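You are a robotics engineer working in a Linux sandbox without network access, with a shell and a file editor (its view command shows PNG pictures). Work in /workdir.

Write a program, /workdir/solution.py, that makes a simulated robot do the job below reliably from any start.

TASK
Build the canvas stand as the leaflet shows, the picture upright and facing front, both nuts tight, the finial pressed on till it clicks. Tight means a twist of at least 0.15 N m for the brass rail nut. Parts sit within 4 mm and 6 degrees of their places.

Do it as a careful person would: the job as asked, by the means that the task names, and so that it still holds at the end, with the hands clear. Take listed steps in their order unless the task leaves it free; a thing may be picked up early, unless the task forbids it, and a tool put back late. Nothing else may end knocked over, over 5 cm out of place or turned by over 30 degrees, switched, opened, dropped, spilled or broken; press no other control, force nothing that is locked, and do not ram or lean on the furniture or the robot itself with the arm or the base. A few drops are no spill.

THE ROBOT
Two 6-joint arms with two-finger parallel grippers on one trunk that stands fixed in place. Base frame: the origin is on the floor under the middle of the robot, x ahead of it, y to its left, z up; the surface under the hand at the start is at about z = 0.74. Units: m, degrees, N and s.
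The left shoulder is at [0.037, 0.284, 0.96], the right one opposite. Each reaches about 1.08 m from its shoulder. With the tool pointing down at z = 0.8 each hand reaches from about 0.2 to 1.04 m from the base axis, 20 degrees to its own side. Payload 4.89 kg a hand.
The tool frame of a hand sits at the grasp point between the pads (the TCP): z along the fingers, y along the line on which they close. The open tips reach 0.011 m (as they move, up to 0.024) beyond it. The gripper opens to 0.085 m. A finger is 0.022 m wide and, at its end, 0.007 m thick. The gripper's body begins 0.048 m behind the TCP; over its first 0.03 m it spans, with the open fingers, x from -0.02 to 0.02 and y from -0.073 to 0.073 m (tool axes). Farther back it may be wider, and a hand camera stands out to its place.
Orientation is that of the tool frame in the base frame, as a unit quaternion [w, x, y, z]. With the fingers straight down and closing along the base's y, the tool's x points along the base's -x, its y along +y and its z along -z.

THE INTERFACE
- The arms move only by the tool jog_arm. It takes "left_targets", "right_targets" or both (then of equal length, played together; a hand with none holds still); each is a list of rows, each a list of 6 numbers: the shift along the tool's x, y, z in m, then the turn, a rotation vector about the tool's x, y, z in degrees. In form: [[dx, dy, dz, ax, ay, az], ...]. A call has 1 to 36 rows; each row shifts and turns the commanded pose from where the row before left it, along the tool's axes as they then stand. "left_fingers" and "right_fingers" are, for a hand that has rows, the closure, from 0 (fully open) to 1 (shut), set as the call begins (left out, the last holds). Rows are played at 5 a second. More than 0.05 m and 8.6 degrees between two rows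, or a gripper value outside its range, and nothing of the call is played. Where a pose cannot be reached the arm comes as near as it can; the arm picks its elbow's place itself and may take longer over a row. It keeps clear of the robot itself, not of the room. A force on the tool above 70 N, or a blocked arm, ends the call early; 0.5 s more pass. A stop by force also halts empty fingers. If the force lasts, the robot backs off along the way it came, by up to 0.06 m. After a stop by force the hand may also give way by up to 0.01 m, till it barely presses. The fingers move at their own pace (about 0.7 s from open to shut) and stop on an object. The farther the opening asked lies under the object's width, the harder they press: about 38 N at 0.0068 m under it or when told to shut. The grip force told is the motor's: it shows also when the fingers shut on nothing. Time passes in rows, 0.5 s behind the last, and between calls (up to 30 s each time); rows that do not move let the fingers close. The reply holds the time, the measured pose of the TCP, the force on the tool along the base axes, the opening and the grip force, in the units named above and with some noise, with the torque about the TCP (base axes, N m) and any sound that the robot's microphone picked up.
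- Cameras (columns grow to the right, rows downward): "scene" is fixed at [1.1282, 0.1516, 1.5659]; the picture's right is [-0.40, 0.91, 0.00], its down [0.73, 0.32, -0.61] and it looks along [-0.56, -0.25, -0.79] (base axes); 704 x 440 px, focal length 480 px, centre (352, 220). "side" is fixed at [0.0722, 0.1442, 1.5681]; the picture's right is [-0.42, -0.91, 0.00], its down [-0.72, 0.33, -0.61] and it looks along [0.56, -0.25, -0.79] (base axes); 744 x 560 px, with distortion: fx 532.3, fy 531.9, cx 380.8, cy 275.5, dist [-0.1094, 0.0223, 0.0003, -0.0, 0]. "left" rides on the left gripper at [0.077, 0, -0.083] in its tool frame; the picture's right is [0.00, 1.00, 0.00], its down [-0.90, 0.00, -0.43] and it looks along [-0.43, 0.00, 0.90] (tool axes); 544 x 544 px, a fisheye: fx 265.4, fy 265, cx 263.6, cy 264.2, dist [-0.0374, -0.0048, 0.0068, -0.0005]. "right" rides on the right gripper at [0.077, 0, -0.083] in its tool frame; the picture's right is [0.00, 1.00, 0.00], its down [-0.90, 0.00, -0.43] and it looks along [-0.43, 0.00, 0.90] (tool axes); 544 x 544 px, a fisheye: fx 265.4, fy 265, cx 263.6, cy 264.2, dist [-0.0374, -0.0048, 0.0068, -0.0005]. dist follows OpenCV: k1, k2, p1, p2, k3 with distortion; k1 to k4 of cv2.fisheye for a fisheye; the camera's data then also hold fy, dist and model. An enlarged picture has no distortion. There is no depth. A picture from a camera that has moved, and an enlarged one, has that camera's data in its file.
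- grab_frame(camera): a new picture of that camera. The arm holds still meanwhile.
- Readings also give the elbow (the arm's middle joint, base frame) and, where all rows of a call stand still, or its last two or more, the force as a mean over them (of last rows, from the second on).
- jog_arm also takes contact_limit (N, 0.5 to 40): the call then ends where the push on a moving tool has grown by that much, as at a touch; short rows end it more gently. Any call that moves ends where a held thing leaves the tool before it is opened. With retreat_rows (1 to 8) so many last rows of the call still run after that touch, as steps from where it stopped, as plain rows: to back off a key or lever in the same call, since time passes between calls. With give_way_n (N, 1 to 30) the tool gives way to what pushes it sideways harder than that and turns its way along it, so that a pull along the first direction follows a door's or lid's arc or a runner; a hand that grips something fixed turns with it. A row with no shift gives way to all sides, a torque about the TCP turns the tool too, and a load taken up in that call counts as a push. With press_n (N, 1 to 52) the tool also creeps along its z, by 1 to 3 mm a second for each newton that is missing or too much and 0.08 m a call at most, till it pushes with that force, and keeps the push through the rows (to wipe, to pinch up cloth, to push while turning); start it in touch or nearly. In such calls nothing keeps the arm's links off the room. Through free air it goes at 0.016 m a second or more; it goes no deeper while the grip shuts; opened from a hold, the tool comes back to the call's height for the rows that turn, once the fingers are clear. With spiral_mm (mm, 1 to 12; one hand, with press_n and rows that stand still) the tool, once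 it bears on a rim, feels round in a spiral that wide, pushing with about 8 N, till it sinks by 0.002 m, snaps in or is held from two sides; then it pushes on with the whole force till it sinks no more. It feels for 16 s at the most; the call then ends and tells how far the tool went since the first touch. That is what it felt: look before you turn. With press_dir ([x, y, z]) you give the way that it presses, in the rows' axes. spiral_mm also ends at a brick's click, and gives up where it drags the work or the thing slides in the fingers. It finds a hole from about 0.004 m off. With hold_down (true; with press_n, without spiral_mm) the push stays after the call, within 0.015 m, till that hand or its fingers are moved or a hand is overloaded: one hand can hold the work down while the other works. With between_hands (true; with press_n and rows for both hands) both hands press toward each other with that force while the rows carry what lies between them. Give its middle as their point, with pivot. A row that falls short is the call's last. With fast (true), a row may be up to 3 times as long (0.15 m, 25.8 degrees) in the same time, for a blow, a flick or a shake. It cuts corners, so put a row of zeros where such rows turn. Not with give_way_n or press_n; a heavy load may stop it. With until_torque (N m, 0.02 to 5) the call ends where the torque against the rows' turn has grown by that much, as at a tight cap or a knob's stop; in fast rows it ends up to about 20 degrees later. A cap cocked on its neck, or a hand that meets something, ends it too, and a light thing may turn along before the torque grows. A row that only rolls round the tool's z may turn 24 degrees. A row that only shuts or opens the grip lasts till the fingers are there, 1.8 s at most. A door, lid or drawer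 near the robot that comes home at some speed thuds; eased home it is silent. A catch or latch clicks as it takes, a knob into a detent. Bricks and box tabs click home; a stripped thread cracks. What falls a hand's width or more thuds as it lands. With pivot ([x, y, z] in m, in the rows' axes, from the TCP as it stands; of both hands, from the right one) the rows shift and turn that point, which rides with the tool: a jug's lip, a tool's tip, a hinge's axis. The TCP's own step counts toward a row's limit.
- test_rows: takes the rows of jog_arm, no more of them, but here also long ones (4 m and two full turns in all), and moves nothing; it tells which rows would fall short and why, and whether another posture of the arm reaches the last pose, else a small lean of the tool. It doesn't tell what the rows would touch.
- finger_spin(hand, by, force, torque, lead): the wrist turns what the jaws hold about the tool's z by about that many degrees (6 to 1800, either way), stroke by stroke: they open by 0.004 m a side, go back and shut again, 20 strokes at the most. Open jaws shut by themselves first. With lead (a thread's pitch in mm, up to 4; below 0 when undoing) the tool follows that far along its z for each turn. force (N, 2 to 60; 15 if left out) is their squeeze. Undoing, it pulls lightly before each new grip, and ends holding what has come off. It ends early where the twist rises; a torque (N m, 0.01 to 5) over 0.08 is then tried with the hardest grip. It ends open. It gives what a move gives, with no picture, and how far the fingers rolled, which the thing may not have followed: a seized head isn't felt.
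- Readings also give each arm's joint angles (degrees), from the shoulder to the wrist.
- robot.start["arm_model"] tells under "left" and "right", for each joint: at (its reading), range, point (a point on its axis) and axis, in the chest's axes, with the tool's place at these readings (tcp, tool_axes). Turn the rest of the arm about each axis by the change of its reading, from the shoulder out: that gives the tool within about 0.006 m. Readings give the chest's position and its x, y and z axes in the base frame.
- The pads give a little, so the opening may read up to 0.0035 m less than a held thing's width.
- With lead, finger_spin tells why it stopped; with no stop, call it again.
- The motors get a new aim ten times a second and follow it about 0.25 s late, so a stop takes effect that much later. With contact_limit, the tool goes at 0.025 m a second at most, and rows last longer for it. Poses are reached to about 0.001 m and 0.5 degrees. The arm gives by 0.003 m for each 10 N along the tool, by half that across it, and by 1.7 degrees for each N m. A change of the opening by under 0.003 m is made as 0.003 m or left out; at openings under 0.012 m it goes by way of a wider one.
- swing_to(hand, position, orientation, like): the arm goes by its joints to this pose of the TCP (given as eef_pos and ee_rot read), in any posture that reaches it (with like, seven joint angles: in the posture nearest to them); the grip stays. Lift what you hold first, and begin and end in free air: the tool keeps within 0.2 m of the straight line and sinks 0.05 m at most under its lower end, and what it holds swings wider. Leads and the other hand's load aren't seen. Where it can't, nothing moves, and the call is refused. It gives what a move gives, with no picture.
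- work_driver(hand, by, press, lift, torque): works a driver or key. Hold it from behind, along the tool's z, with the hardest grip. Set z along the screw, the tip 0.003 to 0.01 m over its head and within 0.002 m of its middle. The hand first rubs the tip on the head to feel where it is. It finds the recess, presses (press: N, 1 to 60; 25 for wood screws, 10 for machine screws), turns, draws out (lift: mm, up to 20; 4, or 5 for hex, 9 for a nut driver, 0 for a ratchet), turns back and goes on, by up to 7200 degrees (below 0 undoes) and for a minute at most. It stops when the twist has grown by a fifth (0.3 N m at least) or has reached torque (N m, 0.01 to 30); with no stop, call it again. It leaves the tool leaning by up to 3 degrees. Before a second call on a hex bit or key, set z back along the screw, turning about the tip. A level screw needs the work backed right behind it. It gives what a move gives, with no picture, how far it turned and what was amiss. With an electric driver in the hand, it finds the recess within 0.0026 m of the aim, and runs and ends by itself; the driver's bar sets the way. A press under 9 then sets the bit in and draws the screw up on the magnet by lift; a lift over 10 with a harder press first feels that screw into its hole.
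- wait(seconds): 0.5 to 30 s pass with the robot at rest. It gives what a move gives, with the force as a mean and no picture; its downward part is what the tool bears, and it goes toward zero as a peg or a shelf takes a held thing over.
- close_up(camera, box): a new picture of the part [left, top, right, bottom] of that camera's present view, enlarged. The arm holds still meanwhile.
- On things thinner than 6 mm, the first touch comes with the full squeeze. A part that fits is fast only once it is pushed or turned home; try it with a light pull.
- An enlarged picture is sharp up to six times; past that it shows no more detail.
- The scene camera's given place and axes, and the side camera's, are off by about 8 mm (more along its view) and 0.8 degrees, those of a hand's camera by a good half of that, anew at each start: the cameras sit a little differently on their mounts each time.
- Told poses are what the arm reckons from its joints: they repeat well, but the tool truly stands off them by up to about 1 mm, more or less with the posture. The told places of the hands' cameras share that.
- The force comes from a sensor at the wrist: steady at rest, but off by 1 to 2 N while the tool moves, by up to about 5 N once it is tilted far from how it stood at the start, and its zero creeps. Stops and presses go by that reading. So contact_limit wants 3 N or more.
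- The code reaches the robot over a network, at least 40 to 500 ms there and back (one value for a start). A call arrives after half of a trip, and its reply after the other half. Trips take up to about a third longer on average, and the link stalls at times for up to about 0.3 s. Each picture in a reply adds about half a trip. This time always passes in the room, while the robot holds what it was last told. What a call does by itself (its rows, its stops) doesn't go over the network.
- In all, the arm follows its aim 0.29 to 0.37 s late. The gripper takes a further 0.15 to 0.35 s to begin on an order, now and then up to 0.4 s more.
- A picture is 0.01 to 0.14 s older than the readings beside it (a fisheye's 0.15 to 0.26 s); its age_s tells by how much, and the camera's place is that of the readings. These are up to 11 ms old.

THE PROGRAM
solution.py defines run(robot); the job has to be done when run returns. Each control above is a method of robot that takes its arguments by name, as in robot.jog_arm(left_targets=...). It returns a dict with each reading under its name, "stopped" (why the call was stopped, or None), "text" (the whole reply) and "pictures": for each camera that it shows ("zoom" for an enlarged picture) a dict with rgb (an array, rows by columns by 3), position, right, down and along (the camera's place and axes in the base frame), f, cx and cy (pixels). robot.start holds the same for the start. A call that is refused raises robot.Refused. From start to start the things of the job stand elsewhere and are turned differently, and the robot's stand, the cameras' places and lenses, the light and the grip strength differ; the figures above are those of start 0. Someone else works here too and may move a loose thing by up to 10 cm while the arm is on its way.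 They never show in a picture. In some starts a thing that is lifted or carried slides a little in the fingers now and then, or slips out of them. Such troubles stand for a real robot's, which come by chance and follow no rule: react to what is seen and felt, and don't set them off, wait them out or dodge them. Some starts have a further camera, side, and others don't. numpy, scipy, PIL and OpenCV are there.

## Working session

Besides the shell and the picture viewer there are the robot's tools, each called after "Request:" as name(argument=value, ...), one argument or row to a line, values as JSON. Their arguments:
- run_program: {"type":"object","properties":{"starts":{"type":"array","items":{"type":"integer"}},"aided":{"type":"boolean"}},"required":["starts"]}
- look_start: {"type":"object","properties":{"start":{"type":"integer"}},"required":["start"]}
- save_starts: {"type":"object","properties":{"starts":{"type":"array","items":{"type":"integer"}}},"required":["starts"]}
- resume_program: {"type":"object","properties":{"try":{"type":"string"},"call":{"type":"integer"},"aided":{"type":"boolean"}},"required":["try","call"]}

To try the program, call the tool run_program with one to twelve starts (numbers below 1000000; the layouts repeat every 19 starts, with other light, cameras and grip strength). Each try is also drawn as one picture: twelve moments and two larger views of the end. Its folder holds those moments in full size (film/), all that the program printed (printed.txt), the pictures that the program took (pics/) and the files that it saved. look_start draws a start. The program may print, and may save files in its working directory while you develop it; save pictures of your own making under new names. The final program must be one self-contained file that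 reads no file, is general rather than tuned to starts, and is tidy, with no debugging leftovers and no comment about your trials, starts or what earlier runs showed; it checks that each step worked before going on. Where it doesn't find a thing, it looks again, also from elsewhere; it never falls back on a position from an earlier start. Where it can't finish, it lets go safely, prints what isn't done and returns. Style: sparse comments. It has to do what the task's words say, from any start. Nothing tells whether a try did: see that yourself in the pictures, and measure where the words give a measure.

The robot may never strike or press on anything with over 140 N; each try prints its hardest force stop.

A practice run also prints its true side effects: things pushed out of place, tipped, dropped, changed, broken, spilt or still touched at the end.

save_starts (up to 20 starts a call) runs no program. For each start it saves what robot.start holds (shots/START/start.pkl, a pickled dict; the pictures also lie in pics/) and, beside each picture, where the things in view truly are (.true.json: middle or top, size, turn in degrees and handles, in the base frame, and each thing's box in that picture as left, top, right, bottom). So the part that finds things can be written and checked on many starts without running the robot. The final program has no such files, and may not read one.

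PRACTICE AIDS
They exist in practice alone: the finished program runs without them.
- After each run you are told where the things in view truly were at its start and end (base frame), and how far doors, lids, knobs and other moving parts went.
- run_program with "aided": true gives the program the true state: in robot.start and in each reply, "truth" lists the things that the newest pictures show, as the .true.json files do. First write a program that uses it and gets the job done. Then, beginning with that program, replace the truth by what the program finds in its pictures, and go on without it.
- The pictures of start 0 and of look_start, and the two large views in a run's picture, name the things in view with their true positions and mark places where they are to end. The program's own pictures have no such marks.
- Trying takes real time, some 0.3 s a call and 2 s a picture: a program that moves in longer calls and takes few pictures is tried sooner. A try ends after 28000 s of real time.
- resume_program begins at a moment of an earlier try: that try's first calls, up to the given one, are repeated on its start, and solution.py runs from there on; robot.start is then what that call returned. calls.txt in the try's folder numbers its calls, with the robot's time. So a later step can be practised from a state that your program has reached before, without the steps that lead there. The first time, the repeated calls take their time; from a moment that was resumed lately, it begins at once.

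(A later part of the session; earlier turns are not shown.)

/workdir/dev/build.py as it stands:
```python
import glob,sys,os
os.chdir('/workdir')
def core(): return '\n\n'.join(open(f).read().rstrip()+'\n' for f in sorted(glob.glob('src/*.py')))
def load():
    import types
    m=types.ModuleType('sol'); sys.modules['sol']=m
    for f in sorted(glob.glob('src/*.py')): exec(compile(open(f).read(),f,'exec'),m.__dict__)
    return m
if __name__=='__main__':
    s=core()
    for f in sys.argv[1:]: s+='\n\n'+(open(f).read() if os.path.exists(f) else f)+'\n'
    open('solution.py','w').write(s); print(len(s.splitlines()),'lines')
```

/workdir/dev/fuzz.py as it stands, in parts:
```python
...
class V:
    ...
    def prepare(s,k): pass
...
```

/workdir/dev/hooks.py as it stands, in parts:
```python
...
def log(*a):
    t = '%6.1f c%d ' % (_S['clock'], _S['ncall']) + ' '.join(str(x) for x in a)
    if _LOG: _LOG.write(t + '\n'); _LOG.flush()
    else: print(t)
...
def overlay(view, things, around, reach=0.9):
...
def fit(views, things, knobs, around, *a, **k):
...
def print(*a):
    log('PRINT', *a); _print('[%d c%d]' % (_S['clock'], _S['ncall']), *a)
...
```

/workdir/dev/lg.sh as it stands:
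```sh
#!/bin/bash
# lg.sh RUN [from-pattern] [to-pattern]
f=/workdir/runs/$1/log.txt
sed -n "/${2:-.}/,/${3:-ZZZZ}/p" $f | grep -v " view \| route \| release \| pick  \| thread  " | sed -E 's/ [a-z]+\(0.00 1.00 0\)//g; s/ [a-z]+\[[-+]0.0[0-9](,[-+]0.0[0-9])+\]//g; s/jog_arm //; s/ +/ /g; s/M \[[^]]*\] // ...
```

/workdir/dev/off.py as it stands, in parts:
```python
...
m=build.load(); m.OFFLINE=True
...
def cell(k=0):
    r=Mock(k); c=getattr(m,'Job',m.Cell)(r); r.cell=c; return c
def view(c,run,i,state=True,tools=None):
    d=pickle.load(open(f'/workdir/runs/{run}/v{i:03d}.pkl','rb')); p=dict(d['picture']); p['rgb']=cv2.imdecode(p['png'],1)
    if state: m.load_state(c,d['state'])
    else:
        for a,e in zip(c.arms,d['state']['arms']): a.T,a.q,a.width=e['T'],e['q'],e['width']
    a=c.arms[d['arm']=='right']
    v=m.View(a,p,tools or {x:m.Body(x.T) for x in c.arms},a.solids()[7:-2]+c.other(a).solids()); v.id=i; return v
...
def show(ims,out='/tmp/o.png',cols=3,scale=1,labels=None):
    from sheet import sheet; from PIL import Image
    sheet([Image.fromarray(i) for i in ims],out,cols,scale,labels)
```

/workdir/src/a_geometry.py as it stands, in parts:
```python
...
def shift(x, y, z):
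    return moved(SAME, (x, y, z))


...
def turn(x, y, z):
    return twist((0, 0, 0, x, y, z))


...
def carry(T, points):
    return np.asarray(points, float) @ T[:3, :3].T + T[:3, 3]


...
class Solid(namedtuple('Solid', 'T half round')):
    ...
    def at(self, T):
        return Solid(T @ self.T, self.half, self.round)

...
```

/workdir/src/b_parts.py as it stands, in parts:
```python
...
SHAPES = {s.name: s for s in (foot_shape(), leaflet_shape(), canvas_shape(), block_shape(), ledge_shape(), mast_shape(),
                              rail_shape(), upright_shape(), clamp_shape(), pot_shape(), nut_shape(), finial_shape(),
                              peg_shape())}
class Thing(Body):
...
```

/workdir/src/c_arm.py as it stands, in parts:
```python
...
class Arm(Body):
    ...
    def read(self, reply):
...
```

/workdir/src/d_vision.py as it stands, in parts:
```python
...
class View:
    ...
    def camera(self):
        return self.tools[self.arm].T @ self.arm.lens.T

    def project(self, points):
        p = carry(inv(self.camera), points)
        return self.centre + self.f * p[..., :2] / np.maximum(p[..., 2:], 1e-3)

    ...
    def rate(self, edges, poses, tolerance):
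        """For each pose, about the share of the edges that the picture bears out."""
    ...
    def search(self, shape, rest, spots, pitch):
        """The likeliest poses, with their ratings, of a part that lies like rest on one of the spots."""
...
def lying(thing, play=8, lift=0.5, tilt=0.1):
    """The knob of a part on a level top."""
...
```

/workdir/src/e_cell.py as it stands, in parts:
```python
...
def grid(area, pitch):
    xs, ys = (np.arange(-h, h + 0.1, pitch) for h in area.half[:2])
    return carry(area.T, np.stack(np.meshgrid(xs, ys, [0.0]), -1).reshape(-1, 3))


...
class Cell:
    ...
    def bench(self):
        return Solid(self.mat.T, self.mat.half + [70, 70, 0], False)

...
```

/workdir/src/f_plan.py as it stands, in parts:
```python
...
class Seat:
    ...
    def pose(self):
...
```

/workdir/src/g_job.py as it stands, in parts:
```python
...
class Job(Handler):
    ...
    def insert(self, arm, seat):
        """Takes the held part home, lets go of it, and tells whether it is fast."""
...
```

Request:
run_program(
  starts=[95,96,97,98,99,100,101,102],
)

```text
start 95: the program ran to its end; ended at 1410 s after 540 calls; force stops 0; side effects: none; picture: runs/021_start95/film.png
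truly, at the start (base frame, m): easel foot middle [0.594, -0.184, 0.767], turned -178.0 degrees; easel upright middle [0.741, -0.134, 0.747], turned 175.0 degrees; ledge peg middle [0.665, -0.021, 0.758], turned 99.0 degrees; easel upright middle [0.795, -0.171, 0.747], turned -176.0 degrees; ledge peg middle [0.49, 0.024, 0.758], turned 22.0 degrees; canvas ledge middle [0.406, -0.16, 0.751], turned -90.0 degrees; easel top rail middle [0.915, -0.095, 0.747], turned 84.0 degrees; easel mast middle [0.839, -0.168, 0.746], turned 180.0 degrees; little sunset canvas middle [0.31, -0.187, 0.838], turned 65.0 degrees; canvas clamp middle [0.299, -0.039, 0.752], turned -119.0 degrees; blue dipper pot middle [0.404, -0.01, 0.765], turned -62.0 degrees; brass rail nut middle [0.626, -0.018, 0.747], turned -102.0 degrees; brass rail nut middle [0.55, -0.034, 0.747], turned 113.0 degrees; mast finial middle [0.47, -0.05, 0.752], turned -63.0 degrees; leaflet middle [0.6, -0.39, 0.873], turned -180.0 degrees; leaflet middle [0.555, -0.589, 0.873], turned 0.0 degrees
truly, at the end (base frame, m): easel foot middle [0.596, -0.195, 0.767], turned 177.0 degrees; easel upright middle [0.676, -0.245, 0.865], turned 177.0 degrees; ledge peg middle [0.677, -0.228, 0.814], turned 170.0 degrees; easel upright middle [0.512, -0.237, 0.865], turned 177.0 degrees; ledge peg middle [0.513, -0.22, 0.814], turned -2.0 degrees; canvas ledge middle [0.595, -0.222, 0.833], turned 177.0 degrees; easel top rail middle [0.593, -0.258, 0.951], turned 177.0 degrees; easel mast middle [0.594, -0.249, 0.909], turned 177.0 degrees; little sunset canvas middle [0.594, -0.23, 0.927], turned 178.0 degrees; canvas clamp middle [0.593, -0.257, 1.019], turned 177.0 degrees; blue dipper pot middle [0.599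, -0.139, 0.781], turned 115.0 degrees; brass rail nut middle [0.675, -0.263, 0.965], turned 42.0 degrees; brass rail nut middle [0.511, -0.256, 0.965], turned 140.0 degrees; mast finial middle [0.593, -0.277, 1.057], turned 115.0 degrees; leaflet middle [0.555, -0.589, 0.873], turned 0.0 degrees
truly, parts that move: brown carton right wall turns from 90 (shut) to 0 (open) degrees: 2 at the start, 2 to 2 on the way, 2 at the end
[1401 c538] The canvas stand is built.
1409.8 calls 540 cpu 140 wall 2494

start 96: the program ran to its end; ended at 833 s after 367 calls; force stops 0; side effects: none; picture: runs/021_start96/film.png
truly, at the start (base frame, m): easel foot middle [0.653, -0.158, 0.767], turned 175.0 degrees; easel upright middle [0.8, -0.155, 0.747], turned -180.0 degrees; ledge peg middle [0.497, 0.01, 0.758], turned 74.0 degrees; easel upright middle [0.847, -0.143, 0.747], turned 178.0 degrees; ledge peg middle [0.384, -0.059, 0.758], turned -115.0 degrees; canvas ledge middle [0.482, -0.165, 0.751], turned -96.0 degrees; easel top rail middle [0.983, -0.246, 0.747], turned 81.0 degrees; easel mast middle [0.914, -0.173, 0.746], turned -178.0 degrees; little sunset canvas middle [0.363, -0.256, 0.838], turned 90.0 degrees; canvas clamp middle [0.388, -0.13, 0.752], turned 106.0 degrees; blue dipper pot middle [0.325, 0.007, 0.765], turned -80.0 degrees; brass rail nut middle [0.683, -0.018, 0.747], turned -39.0 degrees; brass rail nut middle [0.598, -0.02, 0.747], turned 72.0 degrees; mast finial middle [0.542, -0.025, 0.752], turned 90.0 degrees; leaflet middle [0.65, -0.391, 0.873], turned -180.0 degrees; slotted canvas block middle [0.363, -0.256, 0.756], turned -90.0 degrees
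truly, at the end (base frame, m): easel foot middle [0.653, -0.16, 0.767], turned 174.0 degrees; easel upright middle [0.567, -0.197, 0.865], turned 174.0 degrees; ledge peg middle [0.732, -0.198, 0.814], turned -31.0 degrees; easel upright middle [0.73, -0.214, 0.865], turned 174.0 degrees; ledge peg middle [0.569, -0.18, 0.814], turned -5.0 degrees; canvas ledge middle [0.651, -0.187, 0.833], turned 174.0 degrees; easel top rail middle [0.647, -0.221, 0.951], turned 174.0 degrees; easel mast middle [0.914, -0.173, 0.746], turned -178.0 degrees; little sunset canvas middle [0.363, -0.256, 0.838], turned 90.0 degrees; canvas clamp middle [0.388, -0.13, 0.752], turned 106.0 degrees; blue dipper pot middle [0.325, 0.007, 0.765], turned -80.0 degrees; brass rail nut middle [0.683, -0.019, 0.747], turned -38.0 degrees; brass rail nut middle [0.599, -0.021, 0.747], turned 67.0 degrees; mast finial middle [0.542, -0.025, 0.752], turned 90.0 degrees; leaflet middle [0.605, -0.589, 0.873], turned 0.0 degrees
truly, parts that move: brown carton right wall turns from 90 (shut) to 0 (open) degrees: 2 at the start, 2 to 2 on the way, 2 at the end
[611 c301] Setback: no free way for the left arm
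[659 c316] Setback: no free way for the left arm
[713 c332] Setback: the part left the fingers
[753 c346] Setback: no free way for the left arm
[810 c361] Setback: no free way for the left arm
[810 c361] Stopped: the nut could not be fitted. Not fitted: nut, nut, mast, canvas, clamp, pot, finial.
833.1 calls 367 cpu 209 wall 1329

start 97: the program ran to its end; ended at 1362 s after 544 calls; force stops 0; side effects: none; picture: runs/021_start97/film.png
truly, at the start (base frame, m): easel foot middle [0.542, -0.127, 0.767], turned 179.0 degrees; easel upright middle [0.698, -0.057, 0.747], turned 174.0 degrees; ledge peg middle [0.644, 0.005, 0.758], turned -26.0 degrees; easel upright middle [0.75, -0.105, 0.747], turned -180.0 degrees; ledge peg middle [0.849, -0.248, 0.758], turned 70.0 degrees; canvas ledge middle [0.348, -0.049, 0.751], turned -93.0 degrees; easel top rail middle [0.876, -0.051, 0.747], turned 91.0 degrees; easel mast middle [0.795, -0.096, 0.746], turned -178.0 degrees; little sunset canvas middle [0.251, -0.232, 0.838], turned 119.0 degrees; canvas clamp middle [0.267, -0.041, 0.752], turned -98.0 degrees; blue dipper pot middle [0.246, 0.033, 0.765], turned -103.0 degrees; brass rail nut middle [0.58, 0.002, 0.747], turned 66.0 degrees; brass rail nut middle [0.52, 0.02, 0.747], turned -164.0 degrees; mast finial middle [0.441, 0.017, 0.752], turned 40.0 degrees; leaflet middle [0.55, -0.34, 0.873], turned -180.0 degrees; leaflet middle [0.505, -0.539, 0.873], turned 0.0 degrees
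truly, at the end (base frame, m): easel foot middle [0.542, -0.13, 0.767], turned 178.0 degrees; easel upright middle [0.623, -0.179, 0.865], turned 177.0 degrees; ledge peg middle [0.623, -0.162, 0.814], turned 19.0 degrees; easel upright middle [0.459, -0.173, 0.865], turned 177.0 degrees; ledge peg middle [0.46, -0.156, 0.814], turned -4.0 degrees; canvas ledge middle [0.541, -0.157, 0.833], turned 178.0 degrees; easel top rail middle [0.54, -0.192, 0.951], turned -2.0 degrees; easel mast middle [0.54, -0.184, 0.909], turned 178.0 degrees; little sunset canvas middle [0.54, -0.165, 0.927], turned 178.0 degrees; canvas clamp middle [0.54, -0.192, 1.019], turned 178.0 degrees; blue dipper pot middle [0.544, -0.074, 0.781], turned 0.0 degrees; brass rail nut middle [0.622, -0.197, 0.965], turned -151.0 degrees; brass rail nut middle [0.458, -0.191, 0.965], turned -48.0 degrees; mast finial middle [0.539, -0.212, 1.057], turned 74.0 degrees; leaflet middle [0.505, -0.539, 0.873], turned 0.0 degrees
truly, parts that move: brown carton right bottom flap turns from 90 (shut) to 0 (open) degrees: -0 at the start, -0 to -0 on the way, -0 at the end; brown carton right wall turns from 90 (shut) to 0 (open) degrees: 2 at the start, 2 to 2 on the way, 2 at the end; brown carton back top flap turns from 90 (shut) to 0 (open) degrees: 0 at the start, 0 to 0 on the way, 0 at the end
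[443 c228] Setback: the rail is not where it was
[1355 c542] The canvas stand is built.
1362.5 calls 544 cpu 160 wall 2494

start 98: the simulator could not run this start; take another

start 99: the program ran to its end; ended at 1512 s after 570 calls; force stops 0; side effects: none; picture: runs/021_start99/film.png
truly, at the start (base frame, m): easel foot middle [0.532, -0.162, 0.767], turned 175.0 degrees; easel upright middle [0.683, -0.13, 0.747], turned -177.0 degrees; ledge peg middle [0.74, -0.008, 0.758], turned -125.0 degrees; easel upright middle [0.734, -0.158, 0.747], turned -180.0 degrees; ledge peg middle [0.619, -0.01, 0.758], turned -42.0 degrees; canvas ledge middle [0.346, -0.141, 0.751], turned -84.0 degrees; easel top rail middle [0.88, -0.105, 0.747], turned 93.0 degrees; easel mast middle [0.798, -0.183, 0.746], turned 178.0 degrees; little sunset canvas middle [0.254, -0.322, 0.838], turned 107.0 degrees; canvas clamp middle [0.22, -0.12, 0.752], turned -84.0 degrees; blue dipper pot middle [0.237, -0.03, 0.765], turned 158.0 degrees; brass rail nut middle [0.55, -0.016, 0.747], turned -86.0 degrees; brass rail nut middle [0.5, 0.003, 0.747], turned 76.0 degrees; mast finial middle [0.432, -0.033, 0.752], turned 98.0 degrees; leaflet middle [0.55, -0.382, 0.873], turned 179.0 degrees; leaflet middle [0.505, -0.589, 0.873], turned 0.0 degrees
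truly, at the end (base frame, m): easel foot middle [0.532, -0.164, 0.767], turned 175.0 degrees; easel upright middle [0.61, -0.217, 0.865], turned 175.0 degrees; ledge peg middle [0.611, -0.2, 0.814], turned 168.0 degrees; easel upright middle [0.446, -0.204, 0.865], turned 175.0 degrees; ledge peg middle [0.447, -0.187, 0.814], turned 152.0 degrees; canvas ledge middle [0.53, -0.191, 0.833], turned 175.0 degrees; easel top rail middle [0.527, -0.227, 0.951], turned 175.0 degrees; easel mast middle [0.527, -0.219, 0.908], turned 175.0 degrees; little sunset canvas middle [0.529, -0.2, 0.927], turned 175.0 degrees; canvas clamp middle [0.527, -0.227, 1.019], turned 176.0 degrees; blue dipper pot middle [0.536, -0.108, 0.781], turned -117.0 degrees; brass rail nut middle [0.445, -0.222, 0.965], turned 57.0 degrees; brass rail nut middle [0.608, -0.236, 0.965], turned 179.0 degrees; mast finial middle [0.525, -0.247, 1.057], turned 163.0 degrees; leaflet middle [0.505, -0.589, 0.873], turned 0.0 degrees
truly, parts that move: brown carton right wall turns from 90 (shut) to 0 (open) degrees: 2 at the start, 2 to 2 on the way, 2 at the end
[399 c191] Setback: the part left the fingers
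[1503 c568] The canvas stand is built.
1511.5 calls 570 cpu 180 wall 2711

start 100: the program ran to its end; ended at 1453 s after 615 calls; force stops 0; side effects: none; picture: runs/021_start100/film.png
truly, at the start (base frame, m): easel foot middle [0.557, -0.175, 0.767], turned 178.0 degrees; easel upright middle [0.693, -0.161, 0.747], turned -180.0 degrees; ledge peg middle [0.435, 0.004, 0.758], turned -97.0 degrees; easel upright middle [0.744, -0.092, 0.747], turned -177.0 degrees; ledge peg middle [0.4, -0.035, 0.758], turned -54.0 degrees; canvas ledge middle [0.333, -0.131, 0.751], turned -90.0 degrees; easel top rail middle [0.863, -0.146, 0.747], turned 87.0 degrees; easel mast middle [0.805, -0.255, 0.746], turned 177.0 degrees; little sunset canvas middle [0.271, -0.29, 0.838], turned 90.0 degrees; canvas clamp middle [0.237, -0.17, 0.752], turned -159.0 degrees; blue dipper pot middle [0.251, -0.038, 0.765], turned -37.0 degrees; brass rail nut middle [0.553, -0.011, 0.747], turned 122.0 degrees; brass rail nut middle [0.5, -0.025, 0.747], turned 90.0 degrees; mast finial middle [0.403, -0.103, 0.752], turned 100.0 degrees; leaflet middle [0.558, -0.385, 0.873], turned -179.0 degrees; leaflet middle [0.505, -0.589, 0.873], turned 0.0 degrees
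truly, at the end (base frame, m): easel foot middle [0.556, -0.177, 0.767], turned 178.0 degrees; easel upright middle [0.473, -0.221, 0.865], turned 178.0 degrees; ledge peg middle [0.638, -0.209, 0.814], turned 20.0 degrees; easel upright middle [0.637, -0.225, 0.865], turned 178.0 degrees; ledge peg middle [0.474, -0.204, 0.814], turned -4.0 degrees; canvas ledge middle [0.556, -0.204, 0.833], turned 178.0 degrees; easel top rail middle [0.554, -0.24, 0.951], turned -2.0 degrees; easel mast middle [0.555, -0.232, 0.909], turned 178.0 degrees; little sunset canvas middle [0.556, -0.213, 0.927], turned 178.0 degrees; canvas clamp middle [0.555, -0.24, 1.019], turned 178.0 degrees; blue dipper pot middle [0.559, -0.121, 0.781], turned 63.0 degrees; brass rail nut middle [0.636, -0.244, 0.965], turned -89.0 degrees; brass rail nut middle [0.473, -0.239, 0.965], turned 79.0 degrees; mast finial middle [0.554, -0.26, 1.057], turned 76.0 degrees; leaflet middle [0.505, -0.589, 0.873], turned 0.0 degrees
truly, parts that move: brown carton right wall turns from 90 (shut) to 0 (open) degrees: 2 at the start, 2 to 2 on the way, 2 at the end
[382 c176] Setback: the part left the fingers
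[416 c193] Setback: the part left the fingers
[1053 c383] Setback: the part left the fingers
[1445 c613] The canvas stand is built.
1453.2 calls 615 cpu 145 wall 2705

start 101: the program ran to its end; ended at 1548 s after 547 calls; force stops 0; side effects: none; picture: runs/021_start101/film.png
truly, at the start (base frame, m): easel foot middle [0.65, -0.02, 0.767], turned -180.0 degrees; easel upright middle [0.811, 0.035, 0.747], turned 178.0 degrees; ledge peg middle [0.698, 0.112, 0.758], turned 142.0 degrees; easel upright middle [0.856, 0.043, 0.747], turned -177.0 degrees; ledge peg middle [0.74, 0.117, 0.758], turned -157.0 degrees; canvas ledge middle [0.453, -0.023, 0.751], turned -94.0 degrees; easel top rail middle [0.964, 0.017, 0.747], turned -96.0 degrees; easel mast middle [0.905, -0.023, 0.746], turned -179.0 degrees; little sunset canvas middle [0.359, -0.14, 0.838], turned 77.0 degrees; canvas clamp middle [0.353, 0.009, 0.752], turned -174.0 degrees; blue dipper pot middle [0.351, 0.112, 0.765], turned 38.0 degrees; brass rail nut middle [0.652, 0.147, 0.747], turned 17.0 degrees; brass rail nut middle [0.562, 0.138, 0.747], turned 111.0 degrees; mast finial middle [0.478, 0.145, 0.752], turned 111.0 degrees; leaflet middle [0.65, -0.241, 0.873], turned -180.0 degrees; leaflet middle [0.605, -0.439, 0.873], turned 0.0 degrees
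truly, at the end (base frame, m): easel foot middle [0.651, -0.021, 0.767], turned 179.0 degrees; easel upright middle [0.732, -0.068, 0.865], turned 179.0 degrees; ledge peg middle [0.569, -0.05, 0.814], turned 172.0 degrees; easel upright middle [0.569, -0.066, 0.865], turned 179.0 degrees; ledge peg middle [0.732, -0.052, 0.814], turned 155.0 degrees; canvas ledge middle [0.65, -0.048, 0.833], turned 179.0 degrees; easel top rail middle [0.649, -0.084, 0.951], turned 179.0 degrees; easel mast middle [0.65, -0.076, 0.908], turned 179.0 degrees; little sunset canvas middle [0.383, -0.146, 0.838], turned 45.0 degrees; canvas clamp middle [0.353, 0.009, 0.752], turned -174.0 degrees; blue dipper pot middle [0.351, 0.112, 0.765], turned 38.0 degrees; brass rail nut middle [0.732, -0.087, 0.965], turned 166.0 degrees; brass rail nut middle [0.568, -0.085, 0.965], turned 95.0 degrees; mast finial middle [0.478, 0.145, 0.752], turned 111.0 degrees
truly, parts that move: brown carton right wall turns from 90 (shut) to 0 (open) degrees: 2 at the start, 2 to 2 on the way, 2 at the end
[463 c213] Setback: no free way for the left arm
[1264 c444] Setback: no canvas was found
[1355 c478] Setback: no canvas was found
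[1448 c512] Setback: no canvas was found
[1539 c546] Setback: no canvas was found
[1539 c546] Stopped: the canvas could not be fitted. Not fitted: canvas, clamp, pot, finial.
1548.2 calls 547 cpu 330 wall 2806

start 102: the simulator could not run this start; take another
```

View /workdir/runs/021_start100/film.png

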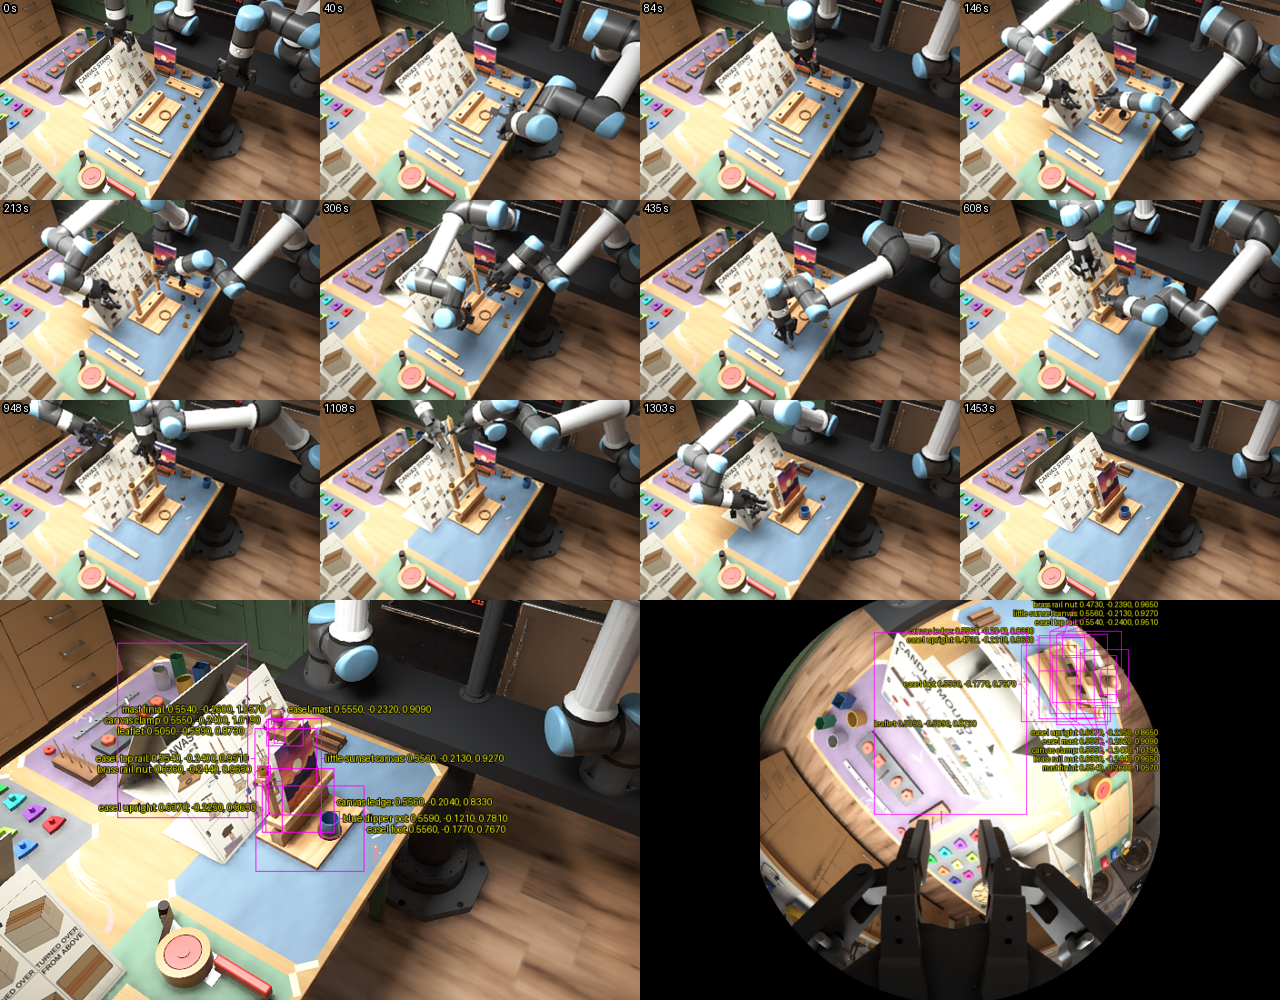

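```bash
cd /workdir; tail -n 3 /tmp/f[3-6].txt | cut -c1-160; W=190 dev/lg.sh 021_start96 "MARK 6" | grep -v "vantage\| fit \|^ *[0-9.]* c[0-9]* [a-z]*\[\| travel\|sight" | head -50
```

```text
==> /tmp/f3.txt <==
   [377 c160] Setback: no free way for the right arm
   [392 c168] Setback: the fingers did not get the upright
   [392 c168] Stopped: the upright could not be fitted. Not fitted: upright, peg, peg, ledge, rail, nut, nut, mast, canvas, clamp, pot, finial.

==> /tmp/f4.txt <==
   [423 c189] Setback: the fingers met something beside the peg
   [482 c213] Setback: the fingers met something beside the peg
   [482 c213] Stopped: the peg could not be fitted. Not fitted: peg, peg, ledge, rail, nut, nut, mast, canvas, clamp, pot, finial.

==> /tmp/f5.txt <==
   [626 c271] Setback: the fingers met something above the peg
   [640 c278] Setback: the fingers met something above the peg
   [640 c278] Stopped: the peg could not be fitted. Not fitted: peg, ledge, rail, nut, nut, mast, canvas, clamp, pot, finial.

==> /tmp/f6.txt <==
   [321 c144] Setback: the part left the fingers
   [343 c154] Setback: the fingers met something above the upright
   [343 c154] Stopped: the upright could not be fitted. Not fitted: upright, upright, peg, peg, ledge, rail, nut, nut, mast, canvas, clamp, pot, finial.
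 579.5 c292 == MARK 6 call 292
 579.5 c292 plan nut left cost 3.3 w 26 at [ 0. 0. 28.] z [-0. 0. -1.] cam [-0.5 -0.9 -0. ] skew 0 stop [ 465.4 -210.5 740.2]
 596.3 c293 l 1 d [0 0 0] {'left_fingers': 0.59} -> [ 728. -52.3 1035.6] F [-0.3 -4.2 -0.2] w 34.3/0 
 599.3 c294 l 11 d [-115. 108.4 183. ] -> [600.5 -18.7 838. ] F [ 0.1 0. -1. ] w 34.3/0 
 599.3 c295 refit 103 views [107] nut(0.84 0.92 52) by [-2.7 -1.3 0.3 0. -0. 0. ]
 602.2 c296 l 10 d [ 2.7 1.8 42.1] {'lim': 8} -> [597.5 -20.2 795.8] F [-0.3 -0.4 0.4] w 34.3/0 
 602.2 c297 refit 104 views [108] nut(0.87 0.98 54) by [ 0. -0.1 0. 0. 0. -0. ]
 604.6 c298 l 7 d [-0.6 -0.2 27.4] {'lim': 5} -> [597.6 -19.6 767.9] F [-0.6 -0.1 0. ] w 34.3/0 
 606.1 c299 l 1 d [0 0 0] {'left_fingers': 0.77} -> [597.4 -19.5 768.3] F [-0.6 -0.2 0.1] w 26.4/22 
 606.1 c299 grasp
 607.9 c300 l 5 d [ 0.4 0.2 -55. ] -> [597.7 -19.7 823.2] F [ 0. 0. -1.2] w 26.4/22 
 611.3 c301 r 13 d [ -1.3 -358.2 -241.9] -> [ 529.5 -585.1 1244.7] F [-0.2 0.2 -0.4] w 36.1/0 
 611.3 c301 !! set_down Trouble no free way for the left arm
 611.3 c301 PRINT Setback: no free way for the left arm
 611.3 c302 refit 105 views [109] nut(0.80 0.29 35) by [ 0.1 0.2 0. -0. -0.9 -0. ]
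 621.0 c303 l 10 d [-0.7 -0.5 45.2] {'lim': 5} -> [598.6 -19.8 778.7] F [-0.6 -0.6 -0.3] w 26.4/23 
 624.3 c304 l 17 d [-0.2 0.4 16.5] {'lim': 3.5} -> [598.4 -20.2 768.6] F [0.4 0.1 0.4] w 26.4/23 row 14 TOUCH
 626.2 c305 l 1 d [0 0 0] {'left_fingers': 0.59} -> [598.4 -20.2 768.7] F [ 0.7 0.3 -0.1] w 34.3/0 
 628.4 c306 l 7 d [ 0. -0. -70.] -> [599.3 -18.4 839. ] F [ 0.5 -1. -1.3] w 34.3/0 
 628.4 c306 set_down
 628.4 c306 unload
 633.0 c307 l 10 d [ 42.7 -44.8 -268.5] -> [ 611.2 -45.2 1111.8] F [-0.6 -0.3 -0.7] w 34.3/0 
 633.0 c308 refit 106 views [110] foot(0.82 0.81 171) by [-1.9 -0.7 -0.8 -0.1 0.1 -0.1]
 633.0 c308 find_stand
 633.0 c308 recover
 633.0 c308 plan nut left cost 3.3 w 26 at [ 0. 0. 28.] z [ 0. 0. -1.] cam [-0.7 -0.7 -0. ] skew 0 stop [ 465.4 -210.5 740.2]
 648.1 c309 l 1 d [0 0 0] {'left_fingers': 0.59} -> [ 611.4 -45.1 1111.5] F [-0.6 -0.2 -0.7] w 34.3/0 
 650.7 c310 l 9 d [-41.7 55.7 266.2] -> [597.9 -19.7 838.4] F [-0.4 -1. -0.6] w 34.3/0 
 650.7 c311 refit 107 views [111] nut(0.87 0.99 54) by [ 0.3 0. -0.1 0. -0. -0. ]
 653.6 c312 l 10 d [-0. -0.9 42. ] {'lim': 8} -> [598.3 -20.4 796.1] F [ 0.1 -0.3 0.2] w 34.3/0 
 653.6 c313 refit 108 views [112] nut(0.87 0.98 54) by [-0.1 -0.2 0. 0. -0. -0. ]
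 656.0 c314 l 7 d [-0. 0. 27.9] {'lim': 5} -> [598.4 -20.2 767.3] F [-0.6 0. 0. ] w 34.3/0 
 658.1 c315 l 1 d [0 0 0] {'left_fingers': 0.77} -> [598.4 -20.2 767.5] F [-0.5 0. -0.2] w 25.3/17 
 658.1 c315 grasp
 659.9 c316 l 5 d [ -0. -0.1 -55. ] -> [598.2 -20.3 822.9] F [ 0.8 -0.4 -1.4] w 25.3/17 
 659.9 c316 !! set_down Trouble no free way for the left arm
 659.9 c316 PRINT Setback: no free way for the left arm
 659.9 c317 refit 109 views [113] nut(0.77 0.29 34) by [ 0.2 0.2 -1.1 -0. -0.5 0. ]
 669.8 c318 l 10 d [-0.6 -0.4 46. ] {'lim': 5} -> [598.4 -20.7 777.4] F [-0.1 -0.7 -0.4] w 25.3/17 
 673.0 c319 l 17 d [-0.5 0.2 16.4] {'lim': 3.5} -> [598.3 -20.4 767.7] F [0.4 0. 0.3] w 25.3/17 row 13 TOUCH
 674.1 c320 l 1 d [0 0 0] {'left_fingers': 0.59} -> [598.3 -20.4 767.7] F [ 0. 0. -0.2] w 34.3/0 
 676.3 c321 l 7 d [ 0. -0. -70.] -> [598.9 -19.7 837.7] F [ 0.1 -0.2 -0.6] w 34.3/0 
 676.3 c321 set_down
 676.3 c321 unload
 680.9 c322 l 10 d [ 4.9 -74.8 -269.4] -> [ 653.4 -37.5 1111.3] F [-0.5 -0.2 -0.6] w 34.3/0 
 680.9 c323 refit 110 views [114] foot(0.72 0.71 170) by [-0.2 -0. 0. 0. 0. 0. ]
 680.9 c323 find_stand
 680.9 c323 recover
 680.9 c323 plan nut left cost 3.3 w 26 at [ 0. 0. 28.] z [ 0. 0. -1.] cam [0.7 0.7 0. ] skew 0 stop [ 465.4 -210.5 740.2]
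 696.5 c324 l 1 d [0 0 0] {'left_fingers': 0.59} -> [ 653.4 -37.3 1111.5] F [-0.7 -0.4 -0.7] w 34.3/0 
```

```bash
cd /workdir; for r in 95 96 97 99 100 101; do echo "== $r"; grep -h "!!\|PRINT\|find_on_seat\|screw\|click\|^   [a-z]* *seat\|review" runs/021_start$r/log.txt | grep -v "find_on_seat.*True seat.*holds True" | cut -c1-150 | sed 's/  */ /g' | grep -v "^ [a-z]* seat" | head -24; done
```

```text
== 95
 798.1 c308 screw True 0.5s
1066.8 c356 screw True 0.5s
1394.2 c532 click True 0.0s
1401.9 c538 review []
1401.9 c538 PRINT The canvas stand is built.
== 96
 611.3 c301 !! route Trouble no free way for the left arm
 611.3 c301 !! travel Trouble no free way for the left arm
 611.3 c301 !! route Trouble no free way for the left arm
 611.3 c301 !! travel Trouble no free way for the left arm
 611.3 c301 !! set_down Trouble no free way for the left arm
 611.3 c301 PRINT Setback: no free way for the left arm
 659.9 c316 !! route Trouble no free way for the left arm
 659.9 c316 !! travel Trouble no free way for the left arm
 659.9 c316 !! route Trouble no free way for the left arm
 659.9 c316 !! travel Trouble no free way for the left arm
 659.9 c316 !! set_down Trouble no free way for the left arm
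 659.9 c316 PRINT Setback: no free way for the left arm
 713.3 c332 PRINT Setback: the part left the fingers
 753.5 c346 !! route Trouble no free way for the left arm
 753.5 c346 !! travel Trouble no free way for the left arm
 753.5 c346 !! route Trouble no free way for the left arm
 753.5 c346 !! travel Trouble no free way for the left arm
 753.5 c346 !! set_down Trouble no free way for the left arm
 753.5 c346 PRINT Setback: no free way for the left arm
 810.1 c361 !! route Trouble no free way for the left arm
 810.1 c361 !! travel Trouble no free way for the left arm
 810.1 c361 !! route Trouble no free way for the left arm
 810.1 c361 !! travel Trouble no free way for the left arm
 810.1 c361 !! set_down Trouble no free way for the left arm
== 97
 440.8 c226 !! sight Missing the rail is not where it was
 443.5 c228 !! grasp Missing the rail is not where it was
 443.5 c228 PRINT Setback: the rail is not where it was
 815.3 c323 screw True 0.4s
1031.1 c355 screw True 0.5s
1347.7 c536 click True 0.1s
1355.0 c542 review []
1355.0 c542 PRINT The canvas stand is built.
== 99
 399.3 c191 !! travel Slipped the part left the fingers
 399.3 c191 !! approach Slipped the part left the fingers
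 399.3 c191 PRINT Setback: the part left the fingers
 761.5 c298 screw True 0.4s
1025.2 c344 screw True 0.5s
1025.2 c345 find_on_seat nut True seat->part [-4.98 1.32 -0.49 -1.08 -0.91 0.02] holds False 0.2s
1076.3 c359 screw True 0.3s
1076.3 c360 find_on_seat nut True seat->part [-4.31 1.41 -2.02 -2.17 -2.58 -0. ] holds False 0.2s
1121.6 c374 screw True 0.4s
1495.9 c562 click True 0.0s
1503.5 c568 review []
1503.5 c568 PRINT The canvas stand is built.
== 100
 382.1 c176 !! travel Slipped the part left the fingers
 382.1 c176 !! approach Slipped the part left the fingers
 382.1 c176 PRINT Setback: the part left the fingers
 416.5 c193 !! set_down Slipped the part left the fingers
 416.5 c193 PRINT Setback: the part left the fingers
 790.8 c325 screw True 0.4s
1000.6 c358 screw True 0.4s
1053.4 c383 PRINT Setback: the part left the fingers
1374.8 c571 click False 0.1s
1374.8 c573 find_on_seat finial True seat->part [ -0.27 0.15 6.47 -0.12 -21.24 0.19] holds False 0.3s
1406.7 c589 click False 0.1s
1406.7 c591 find_on_seat finial True seat->part [ -0.06 0.14 5.76 -0.18 -15.26 0.12] holds False 0.3s
1438.1 c607 click True 0.1s
1445.5 c613 review []
1445.5 c613 PRINT The canvas stand is built.
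== 101
 264.6 c103 !! travel Trouble the right arm met something on its way
 463.4 c213 !! route Trouble no free way for the left arm
 463.4 c213 !! travel Trouble no free way for the left arm
 463.4 c213 !! grasp Trouble no free way for the left arm
 463.4 c213 PRINT Setback: no free way for the left arm
 861.0 c324 screw True 0.5s
1078.0 c357 screw True 0.5s
1264.5 c444 PRINT Setback: no canvas was found
1355.2 c478 PRINT Setback: no canvas was found
1448.8 c512 PRINT Setback: no canvas was found
1539.8 c546 PRINT Setback: no canvas was found
1539.8 c546 PRINT Stopped: the canvas could not be fitted. Not fitted: canvas, clamp, pot, finial.
```

```bash
cd /workdir; W=200 dev/lg.sh 021_start101 | grep "locate canvas" | head -5;  W=200 dev/lg.sh 021_start101 | awk '$2>="c100" && $2<="c105" && length($2)==4' | grep -v " fit \|^ *[0-9.]* c[0-9]* [a-z]*\["; python3 - <<'E'
import sys; sys.path.insert(0,'dev')
from off import *
import re
c=cell(0)
L=open('runs/021_start101/log.txt').read()
ids=[int(x) for x in re.findall(r'locate canvas \[(\d+)',L)]
print(ids)
ims=[view(c,'021_start101',i).raw for i in (1,14,15,ids[2]+2,ids[2]+3,ids[5]+3)]
show(ims,'/tmp/o.png',3,0.7)
E
```

```text
 70.9 c28 locate canvas [1] (0.51 0.22 72) [773.1 10.4 836.6] [-0.06, 1.0, 0.0] [0. 0. 1.]
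 87.6 c36 locate canvas [12, 13, 14, 15] (0.28 0.12 51) [447.6 20.9 836.8] [0.06, 1.0, 0.0] [0. 0. 1.]
 134.4 c44 locate canvas [16, 17, 18, 19] (0.27 0.12 45) [910.2 134.3 836.6] [-0.01, 1.0, 0.0] [0. 0. 1.]
 161.5 c53 locate canvas [20, 21, 22, 23] (0.25 0.11 64) [439.4 175. 836.4] [0.01, -1.0, -0.0] [-0. -0. 1.]
 183.2 c61 locate canvas [24, 25, 26, 27] (0.40 0.07 29) [962.8 103. 836.7] [-0.0, 1.0, -0.0] [0. 0. 1.]
 251.9 c100 r 21 d [-179.5 -585. -60.6] -> [ 528.3 -584.6 1244.7] F [ 0.3 0. -0.1] w 85.3/0 hardest press of base, trunk or arm so far: 80 N stops so far: 3
 251.9 c100 travel right
 257.1 c101 l 20 d [ 2.6 -302.5 -124.3] -> [569. -44.8 866.2] F [ 1. 0.6 -1.5] w 18.0/27 hardest press of base, trunk or arm so far: 80 N stops so far: 3
 257.1 c101 travel left
 257.1 c101 vantage right [ 38. 30. 140. 224. 116. 51.]
 262.7 c102 r 23 d [463.8 314.2 49.5] -> [448.7 -84. 921.1] F [ 4.4 3.7 30.6] w 85.3/0 hardest press of base, trunk or arm so far: 80 N stops so far: 3
 264.6 c103 r 6 d [-100.6 78. -57.7] -> [ 464. -72.3 1031.8] F [ 0.9 -3.1 -3.8] w 85.3/0 hardest press of base, trunk or arm so far: 80 N stops so far: 3
 264.6 c103 !! travel Trouble the right arm met something on its way
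 265.6 c104 l 1 d [-0. -0.9 -1. ] -> [568.8 -43.9 866.1] F [ 1. 0.9 -1.4] w 18.0/27 hardest press of base, trunk or arm so far: 80 N stops so far: 3
 265.6 c105 refit 26 views [42] upright(0.73 0.11 27) by [ 0.3 0.1 -1.2 0. -0.7 -0.1]
 265.6 c105 measure (True, True) seat->part [ 0.36 2.37 51.21 1.03 0.38 0.22] slid [-0.4 -0.1 1.3 -0. 0.6 0.1] foot [651.5 -18.5 1. ]
[1, 12, 16, 20, 24, 150, 154, 158, 162, 167, 171, 175, 179, 184, 188, 192, 196, 201, 205, 209, 213]
```

View /tmp/o.png

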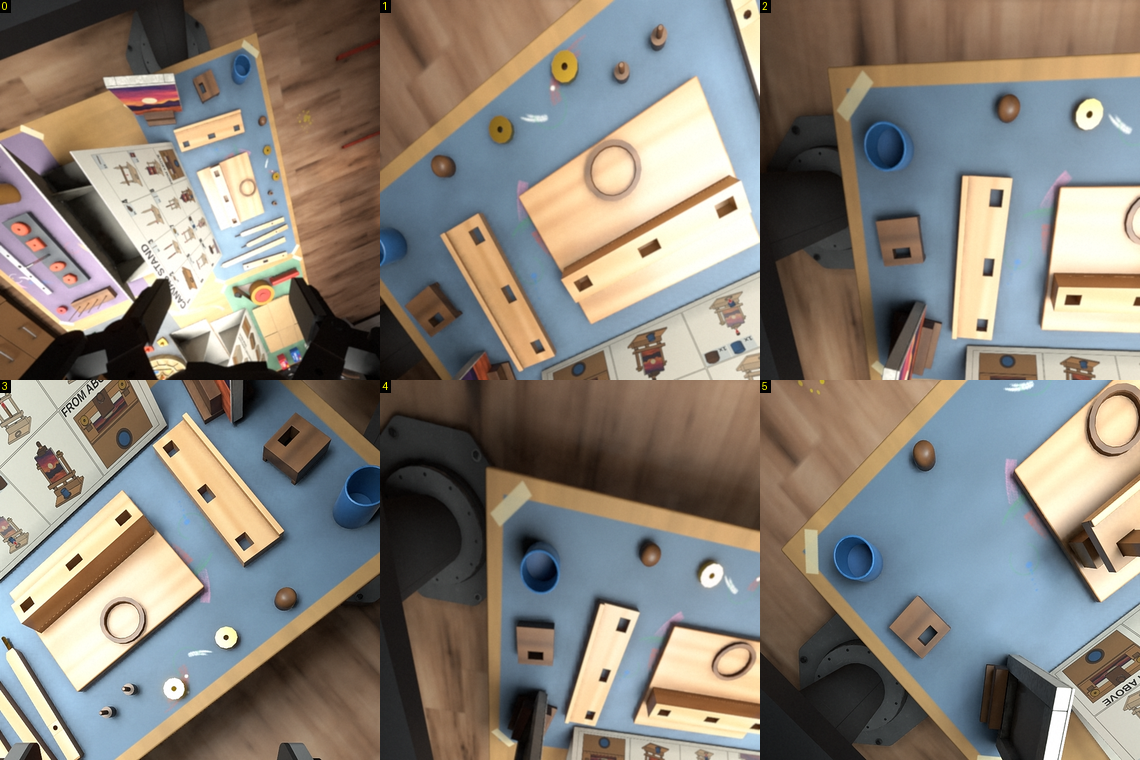

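```bash
cd /workdir; for r in 95 96 97 99 100 101; do echo "== $r"; grep -n "hardest press" runs/021_start$r/log.txt | sed -E 's/.*(c[0-9]+) .*hardest press of base, trunk or arm so far: ([0-9]+ N).*stops so far: ([0-9]+).*/\1 \2 \3/' | awk '{k=$2" "$4; if(k!=p) print; p=k}'; done; grep -n "hardest press\|stops so far" runs/021_start101/log.txt | head -4 | cut -c1-420;  W=200 dev/lg.sh 021_start101 | grep "stopped\|row [0-9]" | grep -v TOUCH | cut -c1-260 | head
```

```text
== 95
== 96
== 97
== 99
== 100
== 101
c71 71 N 1
c72 78 N 2
c73 80 N 3
218: 212.6 c71    jog_arm r 21 d [204.8 583.5  77.2]  -> [545.7 -57.  952.7] F [ 0.8 -3.2 -3.7] M [0.27, -0.28, 0.39] w 85.3/0 the right forearm leant on something, up to 71 N hardest press of base, trunk or arm so far: 71 N stops so far: 1 stopped in row 21 (right hand): the arm was blocked (forearm on something outside); the commanded pose is now the measured one
220: 214.7 c72    jog_arm r 3 d [18.   0.5  8. ]  -> [546.1 -57.1 952.2] F [ 0.7 -2.7 -3.4] M [0.24, -0.28, 0.33] w 85.3/0 the right forearm leant on something, up to 78 N hardest press of base, trunk or arm so far: 78 N stops so far: 2 stopped in row 3 (right hand): the arm was blocked (forearm on something outside); the commanded pose is now the measured one
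222: 216.8 c73    jog_arm r 3 d [17.8  0.5  7.4]  -> [546.6 -57.4 951.8] F [ 0.8 -2.7 -3.3] M [0.26, -0.26, 0.33] w 85.3/0 the right forearm leant on something, up to 80 N hardest press of base, trunk or arm so far: 80 N stops so far: 3 stopped in row 3 (right hand): the arm was blocked (forearm on something outside); the commanded pose is now the measured one
224: 217.7 c74    jog_arm l 1 d [0.1 0.1 0.2]  -> [732.4 -54.6 925.7] F [ 1.3  1.  -1.2] M [-0.22, 0.09, -0.18] w 18.0/22 hardest press of base, trunk or arm so far: 80 N stops so far: 3
```

```bash
cd /workdir; cat > /tmp/t1.py <<'E'
import sys; sys.path.insert(0,'/workdir/dev')
from off import *
m.log=lambda *a:None
run='021_start101'
c=cell(0); view(c,run,12); v=view(c,run,1,False); 
print(c.table.T[2,3],[t.shape.name for t in c.things], v.camera[:3,3], v.f)
S=m.SHAPES['canvas']; T=m.shift(359,-140,0)@m.turn(0,0,77)@S.rests[0]
t=m.Thing(S,T,c.table); v.prepare(c.things)
print('rate',v.rate(S.edges,t.pose[None],5.2))
im0=m.overlay(v,[t],c.things)
print(m.fit([v],[t],[m.lying(t)],c.things,(5,3,2,1.2,1)), t.middle)
im1=m.overlay(v,[t],c.things)
r=v.search(S,S.rests[0],m.grid(c.bench().at(c.table.T),4),4)
for p,q in r[:300:20]: print(m.carry(p,S.middle),q)
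uv=v.project(t.middle).astype(int); cr=lambda im,s:im[max(int((uv[1]-80)*s),0):int((uv[1]+80)*s),max(int((uv[0]-90)*s),0):int((uv[0]+90)*s)]
w=np.dstack([v.warm*255]*3); f=np.dstack([np.uint8((v.field==0).any(0))*255]*3)
show([cv2.resize(x,(540,480)) for x in (cr(im1,1.5),cr(w,1),cr(f,1))],'/tmp/o.png',3,.8)
E
python3 /tmp/t1.py
```

```text
739.0988563112539 ['foot', 'leaflet'] [ 545.1 -105.8 1402.1] 253.5
rate [0.6]
{<sol.Thing object at 0x7f27a4061450>: Score(share=np.float64(0.625), worst=np.float64(0.5143931178929372), count=np.int64(90))} [ 360.3 -141.   837.2]
[773.6  11.9 836.6] 0.7461479187011719
[773.6  23.9 836.6] 0.6837214543269231
[809.7 -24.  836.6] 0.6596510080190805
[ 357.9 -140.9  836.7] 0.6358993530273438
[809.7 -52.  836.6] 0.6232894897460938
[809.7 -20.  836.6] 0.6143905639648437
[809.7 -56.  836.6] 0.6025574904221754
[809.6   4.  836.6] 0.5959531343900241
[773.6  15.9 836.6] 0.5812481806828426
[741.6 -12.2 836.6] 0.5737102801983173
[741.6  19.8 836.6] 0.5580147376427284
[761.6  15.9 836.6] 0.5511132460374099
[777.7 -20.1 836.6] 0.5459656348595252
[ 377.9 -144.9  836.7] 0.5403042133037861
[773.6  -4.1 836.6] 0.5364972628079928
```

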